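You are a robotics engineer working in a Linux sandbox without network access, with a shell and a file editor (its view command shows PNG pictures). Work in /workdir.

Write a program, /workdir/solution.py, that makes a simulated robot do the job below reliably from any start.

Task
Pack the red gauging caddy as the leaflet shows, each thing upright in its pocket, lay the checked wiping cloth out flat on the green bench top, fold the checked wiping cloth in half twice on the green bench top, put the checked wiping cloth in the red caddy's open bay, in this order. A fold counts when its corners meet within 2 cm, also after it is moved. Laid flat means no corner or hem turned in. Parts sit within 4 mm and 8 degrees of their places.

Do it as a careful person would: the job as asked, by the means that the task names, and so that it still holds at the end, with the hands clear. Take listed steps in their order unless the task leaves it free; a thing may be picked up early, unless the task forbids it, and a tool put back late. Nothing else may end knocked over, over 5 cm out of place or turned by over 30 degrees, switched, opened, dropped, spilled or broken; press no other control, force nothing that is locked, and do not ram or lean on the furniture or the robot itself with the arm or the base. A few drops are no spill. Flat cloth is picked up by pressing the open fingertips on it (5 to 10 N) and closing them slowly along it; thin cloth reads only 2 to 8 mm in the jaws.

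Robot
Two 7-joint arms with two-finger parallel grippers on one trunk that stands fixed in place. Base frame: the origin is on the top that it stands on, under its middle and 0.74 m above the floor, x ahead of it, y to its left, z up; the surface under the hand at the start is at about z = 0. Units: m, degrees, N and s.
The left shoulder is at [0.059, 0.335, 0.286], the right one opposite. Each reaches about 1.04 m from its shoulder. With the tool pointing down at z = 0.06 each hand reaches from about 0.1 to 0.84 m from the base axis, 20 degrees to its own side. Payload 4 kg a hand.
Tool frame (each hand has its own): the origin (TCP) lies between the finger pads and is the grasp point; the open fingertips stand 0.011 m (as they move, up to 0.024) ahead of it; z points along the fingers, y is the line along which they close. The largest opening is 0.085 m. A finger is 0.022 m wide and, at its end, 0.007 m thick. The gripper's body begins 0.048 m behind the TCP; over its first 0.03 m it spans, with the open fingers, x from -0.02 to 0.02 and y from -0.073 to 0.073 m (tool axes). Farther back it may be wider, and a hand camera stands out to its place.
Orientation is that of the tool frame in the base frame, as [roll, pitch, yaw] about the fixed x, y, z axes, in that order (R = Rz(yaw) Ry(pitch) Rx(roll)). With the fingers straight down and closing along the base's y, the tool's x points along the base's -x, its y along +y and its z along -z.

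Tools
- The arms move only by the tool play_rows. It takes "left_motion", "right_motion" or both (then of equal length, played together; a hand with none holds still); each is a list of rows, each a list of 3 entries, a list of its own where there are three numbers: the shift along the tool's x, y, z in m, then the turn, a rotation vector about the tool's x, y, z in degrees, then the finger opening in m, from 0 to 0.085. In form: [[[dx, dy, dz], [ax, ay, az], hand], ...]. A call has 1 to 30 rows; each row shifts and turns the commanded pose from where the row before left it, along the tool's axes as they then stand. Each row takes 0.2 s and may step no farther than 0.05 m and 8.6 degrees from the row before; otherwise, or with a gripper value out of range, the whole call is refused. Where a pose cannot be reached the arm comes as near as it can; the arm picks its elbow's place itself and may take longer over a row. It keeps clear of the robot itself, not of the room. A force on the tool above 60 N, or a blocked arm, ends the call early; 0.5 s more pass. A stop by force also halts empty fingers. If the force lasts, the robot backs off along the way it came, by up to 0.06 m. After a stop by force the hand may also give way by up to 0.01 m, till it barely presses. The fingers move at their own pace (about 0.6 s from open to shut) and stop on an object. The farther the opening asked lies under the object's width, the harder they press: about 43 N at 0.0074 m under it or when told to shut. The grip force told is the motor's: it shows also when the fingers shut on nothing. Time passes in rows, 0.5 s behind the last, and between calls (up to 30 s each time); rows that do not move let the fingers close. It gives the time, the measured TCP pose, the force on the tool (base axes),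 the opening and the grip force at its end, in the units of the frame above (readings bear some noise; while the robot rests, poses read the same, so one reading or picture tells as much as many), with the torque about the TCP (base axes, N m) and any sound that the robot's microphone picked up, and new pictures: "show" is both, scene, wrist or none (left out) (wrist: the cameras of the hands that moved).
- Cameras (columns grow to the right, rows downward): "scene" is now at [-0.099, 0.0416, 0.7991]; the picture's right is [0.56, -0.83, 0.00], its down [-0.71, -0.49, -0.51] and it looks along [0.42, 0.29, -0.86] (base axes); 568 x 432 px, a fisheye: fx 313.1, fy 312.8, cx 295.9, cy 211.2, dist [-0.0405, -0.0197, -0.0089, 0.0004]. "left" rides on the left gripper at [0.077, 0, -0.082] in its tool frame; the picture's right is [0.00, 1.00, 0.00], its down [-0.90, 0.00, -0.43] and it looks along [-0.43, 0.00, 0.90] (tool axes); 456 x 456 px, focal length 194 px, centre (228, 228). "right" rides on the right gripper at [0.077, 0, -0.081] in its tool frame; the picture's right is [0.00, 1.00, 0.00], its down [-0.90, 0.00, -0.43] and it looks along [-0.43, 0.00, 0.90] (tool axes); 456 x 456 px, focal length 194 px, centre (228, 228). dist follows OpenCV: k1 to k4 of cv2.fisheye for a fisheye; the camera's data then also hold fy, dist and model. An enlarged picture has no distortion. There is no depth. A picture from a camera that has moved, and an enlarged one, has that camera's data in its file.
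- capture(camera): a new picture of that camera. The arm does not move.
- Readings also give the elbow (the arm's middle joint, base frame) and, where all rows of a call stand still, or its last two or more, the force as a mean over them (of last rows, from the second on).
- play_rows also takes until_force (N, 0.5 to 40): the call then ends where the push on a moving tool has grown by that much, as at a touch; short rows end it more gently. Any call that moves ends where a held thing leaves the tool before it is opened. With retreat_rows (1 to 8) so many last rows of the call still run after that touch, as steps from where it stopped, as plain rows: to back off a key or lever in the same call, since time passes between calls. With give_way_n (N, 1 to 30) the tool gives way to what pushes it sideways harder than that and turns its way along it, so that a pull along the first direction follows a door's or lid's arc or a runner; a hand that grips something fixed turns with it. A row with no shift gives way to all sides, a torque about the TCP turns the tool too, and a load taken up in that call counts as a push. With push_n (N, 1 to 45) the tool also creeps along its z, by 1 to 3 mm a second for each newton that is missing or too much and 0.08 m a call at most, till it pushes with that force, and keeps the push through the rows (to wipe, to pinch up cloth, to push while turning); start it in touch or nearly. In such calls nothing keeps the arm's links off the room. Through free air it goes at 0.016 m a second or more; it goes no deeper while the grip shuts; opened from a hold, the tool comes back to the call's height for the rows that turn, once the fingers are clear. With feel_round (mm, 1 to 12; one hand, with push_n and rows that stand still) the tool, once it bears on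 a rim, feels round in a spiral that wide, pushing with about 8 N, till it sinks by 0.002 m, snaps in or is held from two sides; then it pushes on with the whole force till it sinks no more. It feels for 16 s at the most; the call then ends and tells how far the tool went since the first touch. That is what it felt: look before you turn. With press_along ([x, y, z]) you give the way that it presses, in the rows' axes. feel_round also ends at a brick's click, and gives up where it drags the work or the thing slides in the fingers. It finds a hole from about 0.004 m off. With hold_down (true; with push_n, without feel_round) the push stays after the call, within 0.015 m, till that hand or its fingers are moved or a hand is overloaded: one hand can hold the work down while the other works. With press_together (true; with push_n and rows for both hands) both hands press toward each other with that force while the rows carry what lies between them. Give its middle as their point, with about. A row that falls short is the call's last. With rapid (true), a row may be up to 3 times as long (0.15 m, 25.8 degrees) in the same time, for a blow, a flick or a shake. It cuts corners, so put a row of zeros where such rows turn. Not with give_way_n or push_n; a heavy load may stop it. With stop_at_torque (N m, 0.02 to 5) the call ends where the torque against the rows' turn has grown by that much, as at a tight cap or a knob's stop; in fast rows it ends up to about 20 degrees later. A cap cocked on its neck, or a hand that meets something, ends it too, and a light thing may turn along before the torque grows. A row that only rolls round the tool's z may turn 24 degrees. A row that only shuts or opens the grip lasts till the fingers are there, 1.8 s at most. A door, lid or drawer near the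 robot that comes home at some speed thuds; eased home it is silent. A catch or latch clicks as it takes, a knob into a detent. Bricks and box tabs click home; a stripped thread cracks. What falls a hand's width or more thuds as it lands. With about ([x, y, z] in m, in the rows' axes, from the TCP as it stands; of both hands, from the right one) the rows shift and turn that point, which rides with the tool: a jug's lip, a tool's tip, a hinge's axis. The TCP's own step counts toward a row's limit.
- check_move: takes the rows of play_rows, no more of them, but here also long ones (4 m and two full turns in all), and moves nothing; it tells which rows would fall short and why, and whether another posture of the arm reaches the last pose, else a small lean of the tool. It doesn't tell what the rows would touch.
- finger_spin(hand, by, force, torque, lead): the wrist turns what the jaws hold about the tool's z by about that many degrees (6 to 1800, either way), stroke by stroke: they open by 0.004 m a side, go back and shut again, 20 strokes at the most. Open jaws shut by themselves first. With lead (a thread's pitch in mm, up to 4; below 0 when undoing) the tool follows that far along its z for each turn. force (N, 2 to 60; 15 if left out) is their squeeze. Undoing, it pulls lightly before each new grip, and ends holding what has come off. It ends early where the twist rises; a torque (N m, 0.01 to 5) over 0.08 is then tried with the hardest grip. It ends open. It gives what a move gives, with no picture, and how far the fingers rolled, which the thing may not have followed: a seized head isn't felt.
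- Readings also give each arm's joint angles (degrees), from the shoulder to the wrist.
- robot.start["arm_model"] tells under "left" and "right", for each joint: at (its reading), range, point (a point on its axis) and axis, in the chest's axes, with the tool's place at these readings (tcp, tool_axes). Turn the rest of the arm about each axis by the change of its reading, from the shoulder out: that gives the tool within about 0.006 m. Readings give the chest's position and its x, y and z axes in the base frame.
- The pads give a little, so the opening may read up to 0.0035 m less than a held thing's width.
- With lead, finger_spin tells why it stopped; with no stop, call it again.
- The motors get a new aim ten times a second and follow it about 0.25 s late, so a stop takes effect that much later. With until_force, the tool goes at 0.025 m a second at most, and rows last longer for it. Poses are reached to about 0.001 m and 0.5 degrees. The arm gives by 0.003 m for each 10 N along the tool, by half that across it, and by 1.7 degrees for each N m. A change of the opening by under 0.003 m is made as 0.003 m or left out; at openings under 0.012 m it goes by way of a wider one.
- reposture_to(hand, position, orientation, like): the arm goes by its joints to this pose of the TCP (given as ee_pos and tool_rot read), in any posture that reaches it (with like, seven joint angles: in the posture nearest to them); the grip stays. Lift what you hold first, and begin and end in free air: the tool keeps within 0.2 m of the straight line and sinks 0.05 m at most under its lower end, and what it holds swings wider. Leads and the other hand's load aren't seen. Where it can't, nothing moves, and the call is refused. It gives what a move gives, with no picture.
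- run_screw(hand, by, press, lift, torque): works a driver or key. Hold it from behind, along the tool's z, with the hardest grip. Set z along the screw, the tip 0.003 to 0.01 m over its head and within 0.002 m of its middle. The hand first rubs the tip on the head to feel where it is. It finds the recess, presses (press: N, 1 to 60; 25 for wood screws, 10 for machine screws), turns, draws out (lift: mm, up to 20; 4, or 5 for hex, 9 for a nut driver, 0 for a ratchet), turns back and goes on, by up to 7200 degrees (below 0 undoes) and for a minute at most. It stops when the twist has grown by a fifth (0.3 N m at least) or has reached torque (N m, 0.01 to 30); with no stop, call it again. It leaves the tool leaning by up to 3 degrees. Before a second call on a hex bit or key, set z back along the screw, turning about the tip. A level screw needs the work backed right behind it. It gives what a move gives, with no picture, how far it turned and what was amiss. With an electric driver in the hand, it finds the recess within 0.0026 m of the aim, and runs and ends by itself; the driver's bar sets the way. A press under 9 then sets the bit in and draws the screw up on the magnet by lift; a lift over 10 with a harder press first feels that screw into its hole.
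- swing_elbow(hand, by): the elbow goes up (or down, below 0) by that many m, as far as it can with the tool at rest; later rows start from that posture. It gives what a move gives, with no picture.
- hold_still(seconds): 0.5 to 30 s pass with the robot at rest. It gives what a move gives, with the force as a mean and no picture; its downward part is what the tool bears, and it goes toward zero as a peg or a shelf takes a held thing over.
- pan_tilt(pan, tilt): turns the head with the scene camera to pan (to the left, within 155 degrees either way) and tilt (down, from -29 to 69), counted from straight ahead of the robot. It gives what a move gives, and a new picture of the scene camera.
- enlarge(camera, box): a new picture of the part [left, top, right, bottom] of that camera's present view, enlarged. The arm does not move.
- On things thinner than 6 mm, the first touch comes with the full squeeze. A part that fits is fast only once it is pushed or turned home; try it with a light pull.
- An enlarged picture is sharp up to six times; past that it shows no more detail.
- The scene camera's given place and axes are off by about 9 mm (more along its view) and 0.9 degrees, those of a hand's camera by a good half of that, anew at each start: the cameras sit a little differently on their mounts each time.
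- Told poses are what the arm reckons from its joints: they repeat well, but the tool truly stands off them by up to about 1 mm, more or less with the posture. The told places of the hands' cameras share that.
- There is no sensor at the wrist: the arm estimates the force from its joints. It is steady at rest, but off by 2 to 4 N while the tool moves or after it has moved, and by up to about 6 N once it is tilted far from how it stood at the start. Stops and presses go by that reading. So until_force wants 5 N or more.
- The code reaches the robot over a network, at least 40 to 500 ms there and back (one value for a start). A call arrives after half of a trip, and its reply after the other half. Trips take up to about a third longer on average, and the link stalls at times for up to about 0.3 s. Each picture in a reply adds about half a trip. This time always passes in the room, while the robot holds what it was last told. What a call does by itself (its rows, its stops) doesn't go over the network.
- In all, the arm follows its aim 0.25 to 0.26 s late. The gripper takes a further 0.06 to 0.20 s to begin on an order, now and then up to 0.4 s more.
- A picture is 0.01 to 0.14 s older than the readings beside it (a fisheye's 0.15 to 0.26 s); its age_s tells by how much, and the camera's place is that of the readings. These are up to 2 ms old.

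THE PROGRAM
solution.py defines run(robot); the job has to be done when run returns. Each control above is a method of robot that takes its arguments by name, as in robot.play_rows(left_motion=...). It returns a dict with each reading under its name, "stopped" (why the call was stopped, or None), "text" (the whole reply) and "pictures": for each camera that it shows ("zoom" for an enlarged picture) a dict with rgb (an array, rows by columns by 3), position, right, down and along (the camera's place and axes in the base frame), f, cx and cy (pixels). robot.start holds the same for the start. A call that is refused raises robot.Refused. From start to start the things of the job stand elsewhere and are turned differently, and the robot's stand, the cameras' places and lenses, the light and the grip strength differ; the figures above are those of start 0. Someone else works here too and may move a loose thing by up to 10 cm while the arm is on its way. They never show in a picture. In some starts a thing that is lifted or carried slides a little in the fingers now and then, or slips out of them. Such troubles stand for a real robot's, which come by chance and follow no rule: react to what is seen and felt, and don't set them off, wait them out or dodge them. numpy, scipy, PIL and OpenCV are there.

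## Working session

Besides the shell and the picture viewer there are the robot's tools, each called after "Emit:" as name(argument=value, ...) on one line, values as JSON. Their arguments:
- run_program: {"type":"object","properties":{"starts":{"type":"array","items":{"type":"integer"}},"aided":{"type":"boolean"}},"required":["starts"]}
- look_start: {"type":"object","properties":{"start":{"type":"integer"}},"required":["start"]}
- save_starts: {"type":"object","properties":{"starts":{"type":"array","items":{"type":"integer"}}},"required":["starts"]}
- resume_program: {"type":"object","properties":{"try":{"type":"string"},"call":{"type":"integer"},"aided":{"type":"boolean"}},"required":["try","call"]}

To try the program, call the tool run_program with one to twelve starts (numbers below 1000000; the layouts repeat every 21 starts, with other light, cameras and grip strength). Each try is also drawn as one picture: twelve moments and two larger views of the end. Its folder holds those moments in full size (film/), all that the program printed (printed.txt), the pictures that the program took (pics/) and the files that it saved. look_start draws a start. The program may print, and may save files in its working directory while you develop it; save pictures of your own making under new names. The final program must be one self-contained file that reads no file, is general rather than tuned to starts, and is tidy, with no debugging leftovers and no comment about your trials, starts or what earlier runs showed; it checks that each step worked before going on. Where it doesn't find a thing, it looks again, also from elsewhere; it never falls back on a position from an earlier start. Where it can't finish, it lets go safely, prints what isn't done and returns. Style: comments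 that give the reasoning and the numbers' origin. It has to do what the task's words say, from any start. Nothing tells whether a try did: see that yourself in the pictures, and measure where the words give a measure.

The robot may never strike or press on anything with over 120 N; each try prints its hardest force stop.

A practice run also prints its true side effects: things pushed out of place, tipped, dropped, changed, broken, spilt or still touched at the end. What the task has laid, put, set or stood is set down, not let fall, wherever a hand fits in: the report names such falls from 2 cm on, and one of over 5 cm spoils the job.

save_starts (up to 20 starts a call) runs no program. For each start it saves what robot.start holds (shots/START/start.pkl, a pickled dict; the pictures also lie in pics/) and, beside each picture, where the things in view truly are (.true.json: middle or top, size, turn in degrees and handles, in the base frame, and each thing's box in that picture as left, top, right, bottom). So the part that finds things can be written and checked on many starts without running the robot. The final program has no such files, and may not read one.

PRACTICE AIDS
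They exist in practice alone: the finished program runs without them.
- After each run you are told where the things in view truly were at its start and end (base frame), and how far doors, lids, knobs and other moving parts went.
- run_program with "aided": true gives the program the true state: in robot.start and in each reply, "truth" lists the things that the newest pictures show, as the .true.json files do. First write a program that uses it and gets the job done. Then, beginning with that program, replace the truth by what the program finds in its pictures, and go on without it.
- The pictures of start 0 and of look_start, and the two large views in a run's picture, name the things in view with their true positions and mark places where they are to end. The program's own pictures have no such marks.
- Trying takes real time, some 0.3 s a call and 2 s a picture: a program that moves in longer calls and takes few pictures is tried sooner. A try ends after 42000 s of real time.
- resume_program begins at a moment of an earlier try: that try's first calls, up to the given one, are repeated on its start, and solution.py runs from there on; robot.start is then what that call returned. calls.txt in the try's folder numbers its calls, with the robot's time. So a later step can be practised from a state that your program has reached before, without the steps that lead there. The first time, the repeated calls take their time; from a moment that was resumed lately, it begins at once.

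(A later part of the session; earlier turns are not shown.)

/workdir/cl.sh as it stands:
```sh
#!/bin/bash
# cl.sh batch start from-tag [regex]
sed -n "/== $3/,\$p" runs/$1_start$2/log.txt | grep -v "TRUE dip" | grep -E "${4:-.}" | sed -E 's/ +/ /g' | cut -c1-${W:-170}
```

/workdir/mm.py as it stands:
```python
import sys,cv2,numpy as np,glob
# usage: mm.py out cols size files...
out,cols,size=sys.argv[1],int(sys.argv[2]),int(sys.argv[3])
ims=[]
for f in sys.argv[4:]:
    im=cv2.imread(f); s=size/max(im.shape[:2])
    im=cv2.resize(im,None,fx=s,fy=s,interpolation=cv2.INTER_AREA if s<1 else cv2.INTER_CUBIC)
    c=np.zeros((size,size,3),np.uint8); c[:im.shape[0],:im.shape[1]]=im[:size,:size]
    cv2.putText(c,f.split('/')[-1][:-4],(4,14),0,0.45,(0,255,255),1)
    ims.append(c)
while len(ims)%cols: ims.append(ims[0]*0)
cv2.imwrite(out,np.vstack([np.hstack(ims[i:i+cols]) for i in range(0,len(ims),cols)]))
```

```bash
cd /workdir; for s in 85 86; do echo "--- $s"; W=200 ./cl.sh 029 $s spread | sed '/== fold_again/q' | grep -v "F \[\|fills\|see #\|sheet" | cut -c1-175; done; grep -h "see #" runs/029_start91/log.txt | cut -c1-100
```

```text
--- 85
335.7 == spread
338.5 CL seen 797,141,2 600,159,14 876,22,2 1006,0,1 open 0.69 top 0.026
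338.5 flaps ['reach 214 err -0.8,-1.0', 'reach 198 err -21.5,-36.7']
346.4 slide 799,80,0 [('790,100,0', -5)]
349.0 CL seen 795,157,2 599,186,9 865,35,2 991,3,1 open 0.69 top 0.025
349.0 flaps ['reach 213 err -0.3,-1.0', 'reach 197 err -23.5,-34.4']
357.9 pinch left 846,28,0 w 2.3
373.5 CL turned 779,123,2 660,193,4 664,-122,14 956,-55,1 open 0.81 top 0.026
379.1 CL seen 779,123,2 660,193,4 665,-122,14 956,-55,1 open 0.81 top 0.026
379.1 flaps ['reach 171 err -0.9,-4.1', 'reach 84 err -0.9,-0.9']
387.4 CL brushed 889,264,2 666,205,5 675,-110,14 964,-39,1 open 0.9 top 0.021
391.2 CL seen 889,264,2 666,205,5 675,-110,14 964,-39,1 open 0.9 top 0.021
391.2 flaps ['reach 78 err -0.5,1.3']
397.1 NEAR left caddy 5
400.0 CL brushed 880,268,2 587,185,15 663,-115,13 963,-33,1 open 0.99 top 0.015
404.4 CL seen 880,268,2 587,185,15 663,-115,13 963,-33,1 open 0.99 top 0.015
404.4 flaps []
412.3 slide 623,157,0 [('601,170,0', 0)]
415.3 CL seen 862,279,3 565,199,15 643,-106,12 945,-20,1 open 1.0 top 0.015
415.3 == fold_once
423.1 slide 804,131,0 [('836,158,0', 0)]
425.8 CL seen 894,305,2 598,228,14 672,-76,12 973,3,1 open 1.0 top 0.014
439.3 pinch left 922,149,0 w 2.3
439.3 hem left sides [1 1] pinch - true middle -12.8,-2.2 hem len 313 [-35. 52. 6. 84. 4. 28. -25.]
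456.8 pinch right 646,80,0 w 3.6
456.8 hem right sides [1 1] pinch - true middle -3.9,1.4 hem len 312 [ 71. 77. 4. 33. 7. 31. -17.]
460.4 CL both PAIRS 2-1 -6,-58 3-0 -6,-32 len 303 962,-12,18 660,-42,18 663,-101,11 961,-45,26 open 0.14 top 0.172
460.4 SHORT2 right -2.0,-0.3,-7.1 [ 60. 58. 0. 53. 7. 26. -10.] None
466.6 CL both PAIRS 2-1 -21,-39 3-0 0,-16 len 310 954,49,1 657,8,1 643,-34,5 957,33,2 open 0.52 top 0.028
468.8 CL both PAIRS 2-1 -19,-40 3-0 -1,-16 len 308 954,49,1 658,6,1 646,-37,7 956,33,2 open 0.54 top 0.029
471.3 CL both PAIRS 2-1 -20,-28 3-0 -0,-9 len 311 954,53,1 656,7,1 642,-24,6 955,45,3 open 0.53 top 0.019
480.5 CL seen PAIRS 2-1 -20,-28 3-0 -0,-9 len 311 954,53,1 656,7,1 642,-24,6 955,45,3 open 0.53 top 0.019
480.5 == fold_again
--- 86
368.9 == spread
371.8 CL seen 777,112,2 581,133,14 855,-8,2 984,-33,1 open 0.69 top 0.026
371.8 flaps ['reach 214 err 0.3,-1.1', 'reach 198 err -20.9,-37.0']
380.2 slide 779,50,0 [('790,100,0', -4)]
382.8 CL seen 795,155,2 600,189,8 861,28,2 986,-9,1 open 0.69 top 0.025
382.8 flaps ['reach 214 err 0.6,-0.9', 'reach 169 err -0.8,-5.6']
391.4 pinch left 843,22,0 w 2.4
406.3 CL turned 783,132,2 589,185,1 663,-120,11 968,-40,1 open 0.9 top 0.025
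410.3 CL seen 783,132,2 589,185,1 663,-120,11 968,-40,1 open 0.9 top 0.025
410.3 flaps ['reach 172 err -0.4,-5.4']
418.3 CL brushed 894,259,1 593,190,1 664,-118,11 967,-41,1 open 0.98 top 0.011
421.9 CL seen 894,259,1 593,190,1 664,-118,11 967,-41,1 open 0.98 top 0.011
421.9 flaps []
429.4 slide 630,154,0 [('609,167,0', 0)]
432.1 CL seen 882,265,1 574,202,1 645,-109,10 950,-35,1 open 0.99 top 0.01
432.1 == fold_once
439.5 slide 803,134,0 [('826,162,0', 0)]
441.8 CL seen 904,293,1 597,229,1 665,-81,11 969,-11,1 open 1.0 top 0.011
452.1 pinch left 923,135,0 w 4.0
452.1 hem left sides [1 1] pinch - true middle -14.3,-2.9 hem len 311 [-38. 52. -2. 83. 16. 28. -34.]
468.4 pinch right 642,76,0 w 2.4
468.4 hem right sides [1 1] pinch - true middle 0.3,-1.6 hem len 318 [ 76. 76. 19. 37. -13. 30. -11.]
471.8 CL both PAIRS 2-1 0,-18 3-0 -6,-33 len 309 958,-8,17 653,-73,12 656,-91,7 958,-42,23 open 0.14 top 0.172
471.8 SHORT2 right -0.3,-1.1,-6.1 [ 64. 58. 12. 53. -12. 26. 2.] None
477.2 CL both PAIRS 2-1 1,-28 3-0 0,-17 len 318 950,47,1 636,-8,1 643,-36,11 954,30,2 open 0.52 top 0.028
478.6 CL both PAIRS 2-1 1,-27 3-0 -0,-17 len 318 951,47,1 637,-9,1 643,-35,11 954,30,2 open 0.53 top 0.027
481.0 CL both PAIRS 2-1 1,-29 3-0 2,-12 len 319 951,49,1 637,-5,1 644,-33,7 955,37,3 open 0.54 top 0.02
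490.0 CL seen PAIRS 2-1 1,-29 3-0 2,-12 len 319 951,49,1 637,-5,1 644,-33,7 955,37,3 open 0.54 top 0.02
490.0 == fold_again
325.9 see #186 area 0.68 mid 828,42,0 edge 288.6 byaw 45.4 edge err 5.2
338.0 see #194 area 0.67 mid 806,101,0 edge 283.4 byaw 45.4 edge err -0.2
369.8 see #213 area 0.88 mid 754,44,0 edge 281.9 byaw 45.4 edge err -2.1
382.4 see #219 area 0.95 mid 763,55,0 edge 283.1 byaw 45.4 edge err -0.8
394.5 see #227 area 0.97 mid 747,66,0 edge 283.2 byaw 45.4 edge err -0.8
405.8 see #235 area 0.97 mid 782,98,0 edge 283.2 byaw 45.4 edge err -0.6
467.9 see #258 area 0.51 mid 784,63,0 edge 279.7 byaw 45.4 edge err -4.0
483.9 see #266 area 0.47 mid 739,136,0 edge 283.9 byaw 45.4 edge err -0.2
509.2 see #276 area 0.26 mid 744,64,0 edge 283.9 byaw 45.4 edge err -0.1
525.1 see #284 area 0.22 mid 707,218,0 edge 276.1 byaw 45.4 edge err -8.1
```

```bash
cd /workdir; for d in runs/02[689]_*; do n=$(grep -c "left the tool" $d/log.txt); if [ $n -gt 0 ]; then echo "--- $d"; grep -B4 -A3 "left the tool" $d/log.txt | grep -E "left the tool|TRUE|take|held w" | grep -v "TRUE dip bottle [0-9]" | sed -E 's/stopped in row ([0-9]+) \((left|right) hand\)/r\1/; s/; the comm.*//; s/ +/ /g' | cut -c1-140; fi; done
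```

```text
--- runs/026_start64
167.8 TRUE dip tape 153.0,183.0,32.0 > 166.0,179.0,35.0 tilt 7 yaw -177.0 foot 0.002
167.8 #79 right 155.1,186.0,174.9 w 13.4 F [-1. 2.1 1.1] r6: the held thing left the tool
167.8 take <dip tape 153.0,183.0,0.0> G(right tip38 sl7 tilt-15 240>314 m7.9) -> True
--- runs/026_start68
362.8 #185 right 227.8,11.2,158.3 w 22.9 F [ 1. -1. -2.3] r4: the held thing left the tool
362.8 take <safety torch 227.6,11.3,0.0> G(right tip70 sl7 tilt0 240>255 m15.4) -> True
--- runs/028_start50
 74.0 TRUE bottle tilt 29 248.0,-78.0,52.0
 74.0 #40 left 221.5,-89.5,173.0 w 36.8 F [ 0.3 -0.6 0.2] r6: the held thing left the tool
 74.9 TRUE bottle tilt 90 287.0,-80.0,23.0
 76.3 TRUE bottle tilt 90 287.0,-82.0,23.0
 78.3 TRUE bottle tilt 90 287.0,-82.0,23.0
--- runs/028_start71
164.1 #81 left 238.6,177.0,141.5 w 34.8 F [-0.8 -0.8 1.7] r5: the held thing left the tool
351.1 #189 left 301.4,118.0,180.1 w 24.1 F [ 0. -3.1 0.8] r5: the held thing left the tool
--- runs/029_start84
138.9 TRUE dip tape 52.0,214.0,32.0 > -43.0,203.0,13.0 tilt 90 yaw -21.0 foot 0.001
138.9 #76 left 59.7,212.2,171.3 w 13.6 F [ 0. 1.9 -1.3] r6: the held thing left the tool
138.9 take <dip tape 51.8,214.4,0.0> G(left tip36 sl7 tilt-40 162>135 m0.6) -> True
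--- runs/029_start85
144.9 take <dip tape 152.0,184.1,0.0> G(right tip36 sl7 tilt0 334>584 m8.6) -> True
147.0 TRUE dip tape 154.0,184.0,142.0 > 230.0,237.0,30.0 tilt 90 yaw -135.0 foot 0.0
147.0 #79 right 237.9,216.6,163.6 w 52.0 F [ 0. -0.2 0.2] r8: the held thing left the tool
--- runs/029_start86
329.7 #196 right 119.6,-23.2,208.7 w 9.1 F [ 1.8 -0.4 0.4] r5: the held thing left the tool
329.7 take <cased thermometer 116.9,-19.1,4.0> G(right tip108 sl7 tilt15 315>300 m12.4) -> True
--- runs/029_start92
513.0 #284 left 338.2,664.3,68.6 w 85.1 F [-1. 0.8 -1.5] r2: the held thing left the tool
```

```bash
cd /workdir; ls runs/029_start85/*.png | tail -22 | tr '\n' ' '; grep -n "60\b.*N\|force" runs/029_start91/printed.txt | head -3; grep "#" runs/029_start91/log.txt | grep -v "changed by as much\|see #" | cut -c1-200 | tail -5;  W=200 ./cl.sh 029 81 stow | cut -c1-150 | head -14
```

```text
runs/029_start85/p242_left.png runs/029_start85/p243_leftZ.png runs/029_start85/p250_left.png runs/029_start85/p251_leftZ.png runs/029_start85/p258_left.png runs/029_start85/p259_leftZ.png runs/029_start85/p261_left.png runs/029_start85/p262_leftZ.png runs/029_start85/p268_right.png runs/029_start85/p269_rightZ.png runs/029_start85/p280_left.png runs/029_start85/p281_leftZ.png runs/029_start85/p288_left.png runs/029_start85/p289_leftZ.png runs/029_start85/p298_left.png runs/029_start85/p299_leftZ.png runs/029_start85/p306_left.png runs/029_start85/p307_leftZ.png runs/029_start85/p314_left.png runs/029_start85/p315_leftZ.png runs/029_start85/p325_left.png runs/029_start85/p326_leftZ.png 146.5    #82 right  310.8,232.6,87.8 w 60.1 F [-0.5  0.9 -1.6] stopped in row 2 (right hand): the force on the tool changed by as muc
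149.7    #83 right feel 310.6,232.5,63.0 w 60.1 F [-2.3  1.4  0.4] stopped in row 3 (right hand): it sank and bears again, or is held fro
230.1    #121 left feel 323.7,344.2,66.5 w 32.4 F [-0.8  0.5  7. ] None
536.4    #289 left  299.9,725.5,20.1 w 4.0 F [-3.1  0.2  1.7] stopped in row 4 (left hand): the force on the tool passed its limit a
470.1 == stow
470.1 rect 744,75,0 yaw 91.3 true in rect -73,-73 -66,-76 -76,-80 -77,-75
470.1 fills True 12.4,1.4,5.6,0.5 beyond 5.8
475.2 #278 left 474.3,579.1,15.5 w 85.3 F [0.7 1. 2.9] stopped in row 1 (left hand): the force on the tool changed by as much
481.9 slide 744,75,0 [('710,181,0', 92), ('710,231,0', 92)]
485.1 see #283 area 0.22 mid 711,218,0 edge 287.1 byaw 45.3 edge err 1.6
485.1 CL seen SPREAD 13 (01 13 02 11 03 10 12 12 13 11 23 2) 776,315,7 774,308,-3 784,313,-1 783,313,0 open 0.28 top 0.026
485.1 rect 712,224,0 yaw 189.5 true in rect -79,-80 -75,-72 -86,-76 -85,-77
485.1 fills True 14.2,7.7,1.4,2.1 beyond 1.5
491.4 #286 left 345.4,662.4,15.4 w 85.3 F [1.9 0.1 3.7] stopped in row 1 (left hand): the force on the tool changed by as much
493.9 slide 712,224,0 [('710,231,0', -12)]
497.1 see #291 area 0.21 mid 712,222,0 edge 287.1 byaw 45.3 edge err 1.6
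497.1 CL seen SPREAD 16 (01 15 02 16 03 13 12 12 13 11 23 3) 786,318,0 786,303,-3 797,306,-1 795,309,-2 open 0.27 top 0.026
497.1 rect 709,234,0 yaw 176.7 true in rect -72,-89 -73,-74 -84,-77 -82,-80
```

```bash
cd /workdir; for s in 79 80 81 82 83 84 85 86 91 92 95; do echo "$s $(W=200 ./cl.sh 029 $s fold_again " rect | slide " | cut -d' ' -f2- | sed -E 's/true in rect.*//; s/slide [0-9,-]+ //; s/,0 yaw//; s/,0.,//g; s/[][()]//g' | tr '\n' '|' | sed -E "s/'//g; s/ +/ /g")"; done; python mm.py /tmp/a.png 3 456 runs/029_start85/p269_rightZ.png $(ls runs/029_start86/*rightZ.png | tail -1) $(ls runs/029_start95/*rightZ.png | tail -1) runs/029_start85/p281_leftZ.png $(ls runs/029_start86/*leftZ.png | tail -6 | head -1) $(ls runs/029_start81/*leftZ.png | tail -2 | head -1)
```

```text
79 rect 782,67 9.1 |758,107 84, 733,157 84|rect 735,157 93.5 |rect 741,81 92.3 |708,182 91, 707,232 91|rect 707,233 184.5 |
80 rect 783,66 10.6 |760,107 82, 735,157 82|rect 739,157 92.6 |rect 742,83 93.8 |710,182 89, 710,232 89|rect 710,234 183.8 |
81 rect 785,78 12.1 |760,107 81, 735,157 81|rect 739,154 92.7 |rect 744,75 91.3 |710,181 92, 710,231 92|rect 712,224 189.5 |710,231 -12|rect 709,234 176.7 |
82 rect 779,75 11.0 |758,106 83, 732,155 83|rect 734,153 93.4 |rect 739,77 92.4 |707,180 91, 706,230 91|rect 704,231 186.0 |706,230 -8|rect 705,230 178.6 |
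83 rect 783,67 9.6 |761,105 83, 736,155 83|rect 737,153 92.6 |rect 741,74 90.6 |711,179 92, 711,229 92|rect 708,230 182.6 |
84 rect 787,76 12.0 |760,106 81, 735,156 81|rect 737,154 92.6 |rect 741,78 91.6 |710,181 91, 710,231 91|rect 709,230 184.0 |
85 rect 781,83 10.4 |760,106 83, 735,156 83|rect 737,154 92.8 |rect 743,68 88.8 |710,180 94, 710,230 94|rect 708,230 186.4 |710,230 -9|rect 710,228 180.4 |
86 rect 780,78 12.0 |760,105 81, 735,155 81|rect 735,153 92.4 |rect 743,74 91.4 |710,179 92, 710,229 92|rect 706,223 187.0 |710,229 -10|rect 709,228 177.8 |
91 rect 784,63 9.2 |760,102 84, 735,152 84|rect 739,149 93.0 |rect 743,63 90.4 |710,180 93, 710,230 93|rect 707,232 183.4 |
92 rect 783,78 11.9 |760,108 81, 735,158 81|rect 736,159 94.3 |rect 739,84 96.1 |709,181 87, 709,231 87|rect 705,234 182.3 |
95 rect 782,70 11.2 |759,105 82, 733,155 82|rect 735,154 92.4 |rect 738,77 92.2 |708,179 91, 708,229 91|rect 706,229 185.0 |
```

View /tmp/a.png

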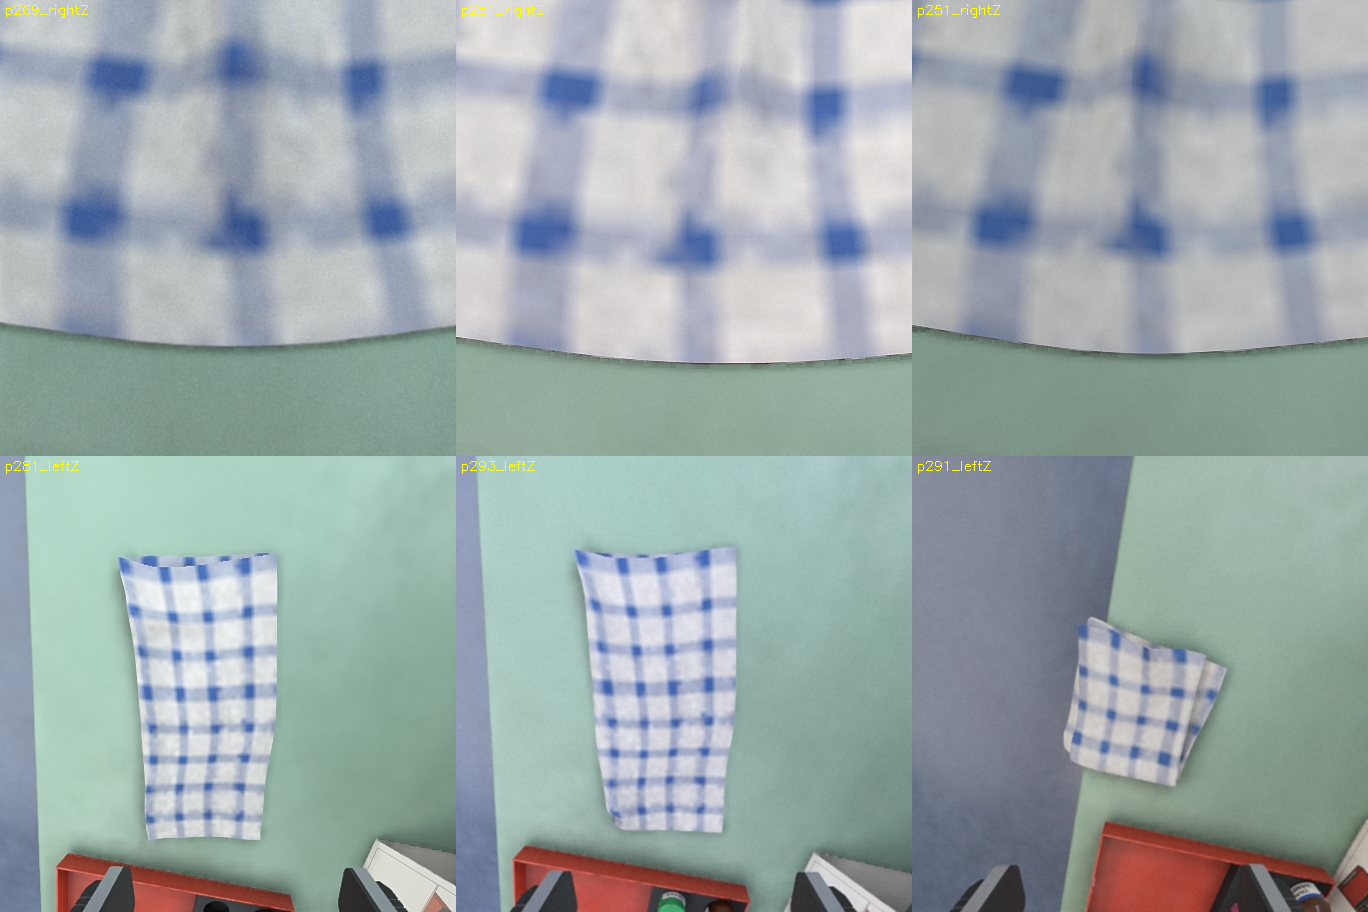

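```bash
cd /workdir && ls && wc -l src/*.py *.py
```

```text
cl.sh
col.py
cv.py
dev.py
devc.py
e1.py
e10.py
e11.py
e12.py
e13.py
e14.py
e15.py
e16.py
e17.py
e2.py
e3.py
e4.py
e5.py
e6.py
e7.py
e8.py
e9.py
fake.py
ik.py
kin.py
lg.sh
lib0.py
lib1.py
lib2.py
lib3.py
lib4.py
lib5.py
lib6.py
meas.py
mk.py
mk2.py
mm.py
mont.py
off.py
pf.py
pics
pl.sh
plan.py
prof.py
runs
shots
solution.py
spyl.py
src
start0
t1.py
t2.py
t3.py
t4.py
t5.py
t6.py
vt.py
x1.py
x2.py
   324 src/p0.py
   113 src/p1.py
   315 src/p2.py
   604 src/p3.py
   150 src/p4.py
   162 src/p5.py
   221 src/p6.py
    17 src/p9.py
    10 col.py
    25 cv.py
    79 dev.py
    80 devc.py
    26 e1.py
     9 e10.py
     9 e11.py
    10 e12.py
    10 e13.py
    77 e14.py
    59 e15.py
    85 e16.py
    68 e17.py
    40 e2.py
    18 e3.py
    11 e4.py
     9 e5.py
     9 e6.py
     8 e7.py
    13 e8.py
    12 e9.py
    51 fake.py
    23 ik.py
    13 kin.py
   131 lib0.py
   109 lib1.py
    78 lib2.py
    77 lib3.py
    44 lib4.py
    63 lib5.py
   153 lib6.py
    70 meas.py
     3 mk.py
     5 mk2.py
    12 mm.py
    17 mont.py
    22 off.py
     5 pf.py
    23 plan.py
    20 prof.py
  2088 solution.py
     4 spyl.py
    21 t1.py
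    12 t2.py
     7 t3.py
    16 t4.py
    19 t5.py
    41 t6.py
     6 vt.py
    21 x1.py
    23 x2.py
  5750 total
```

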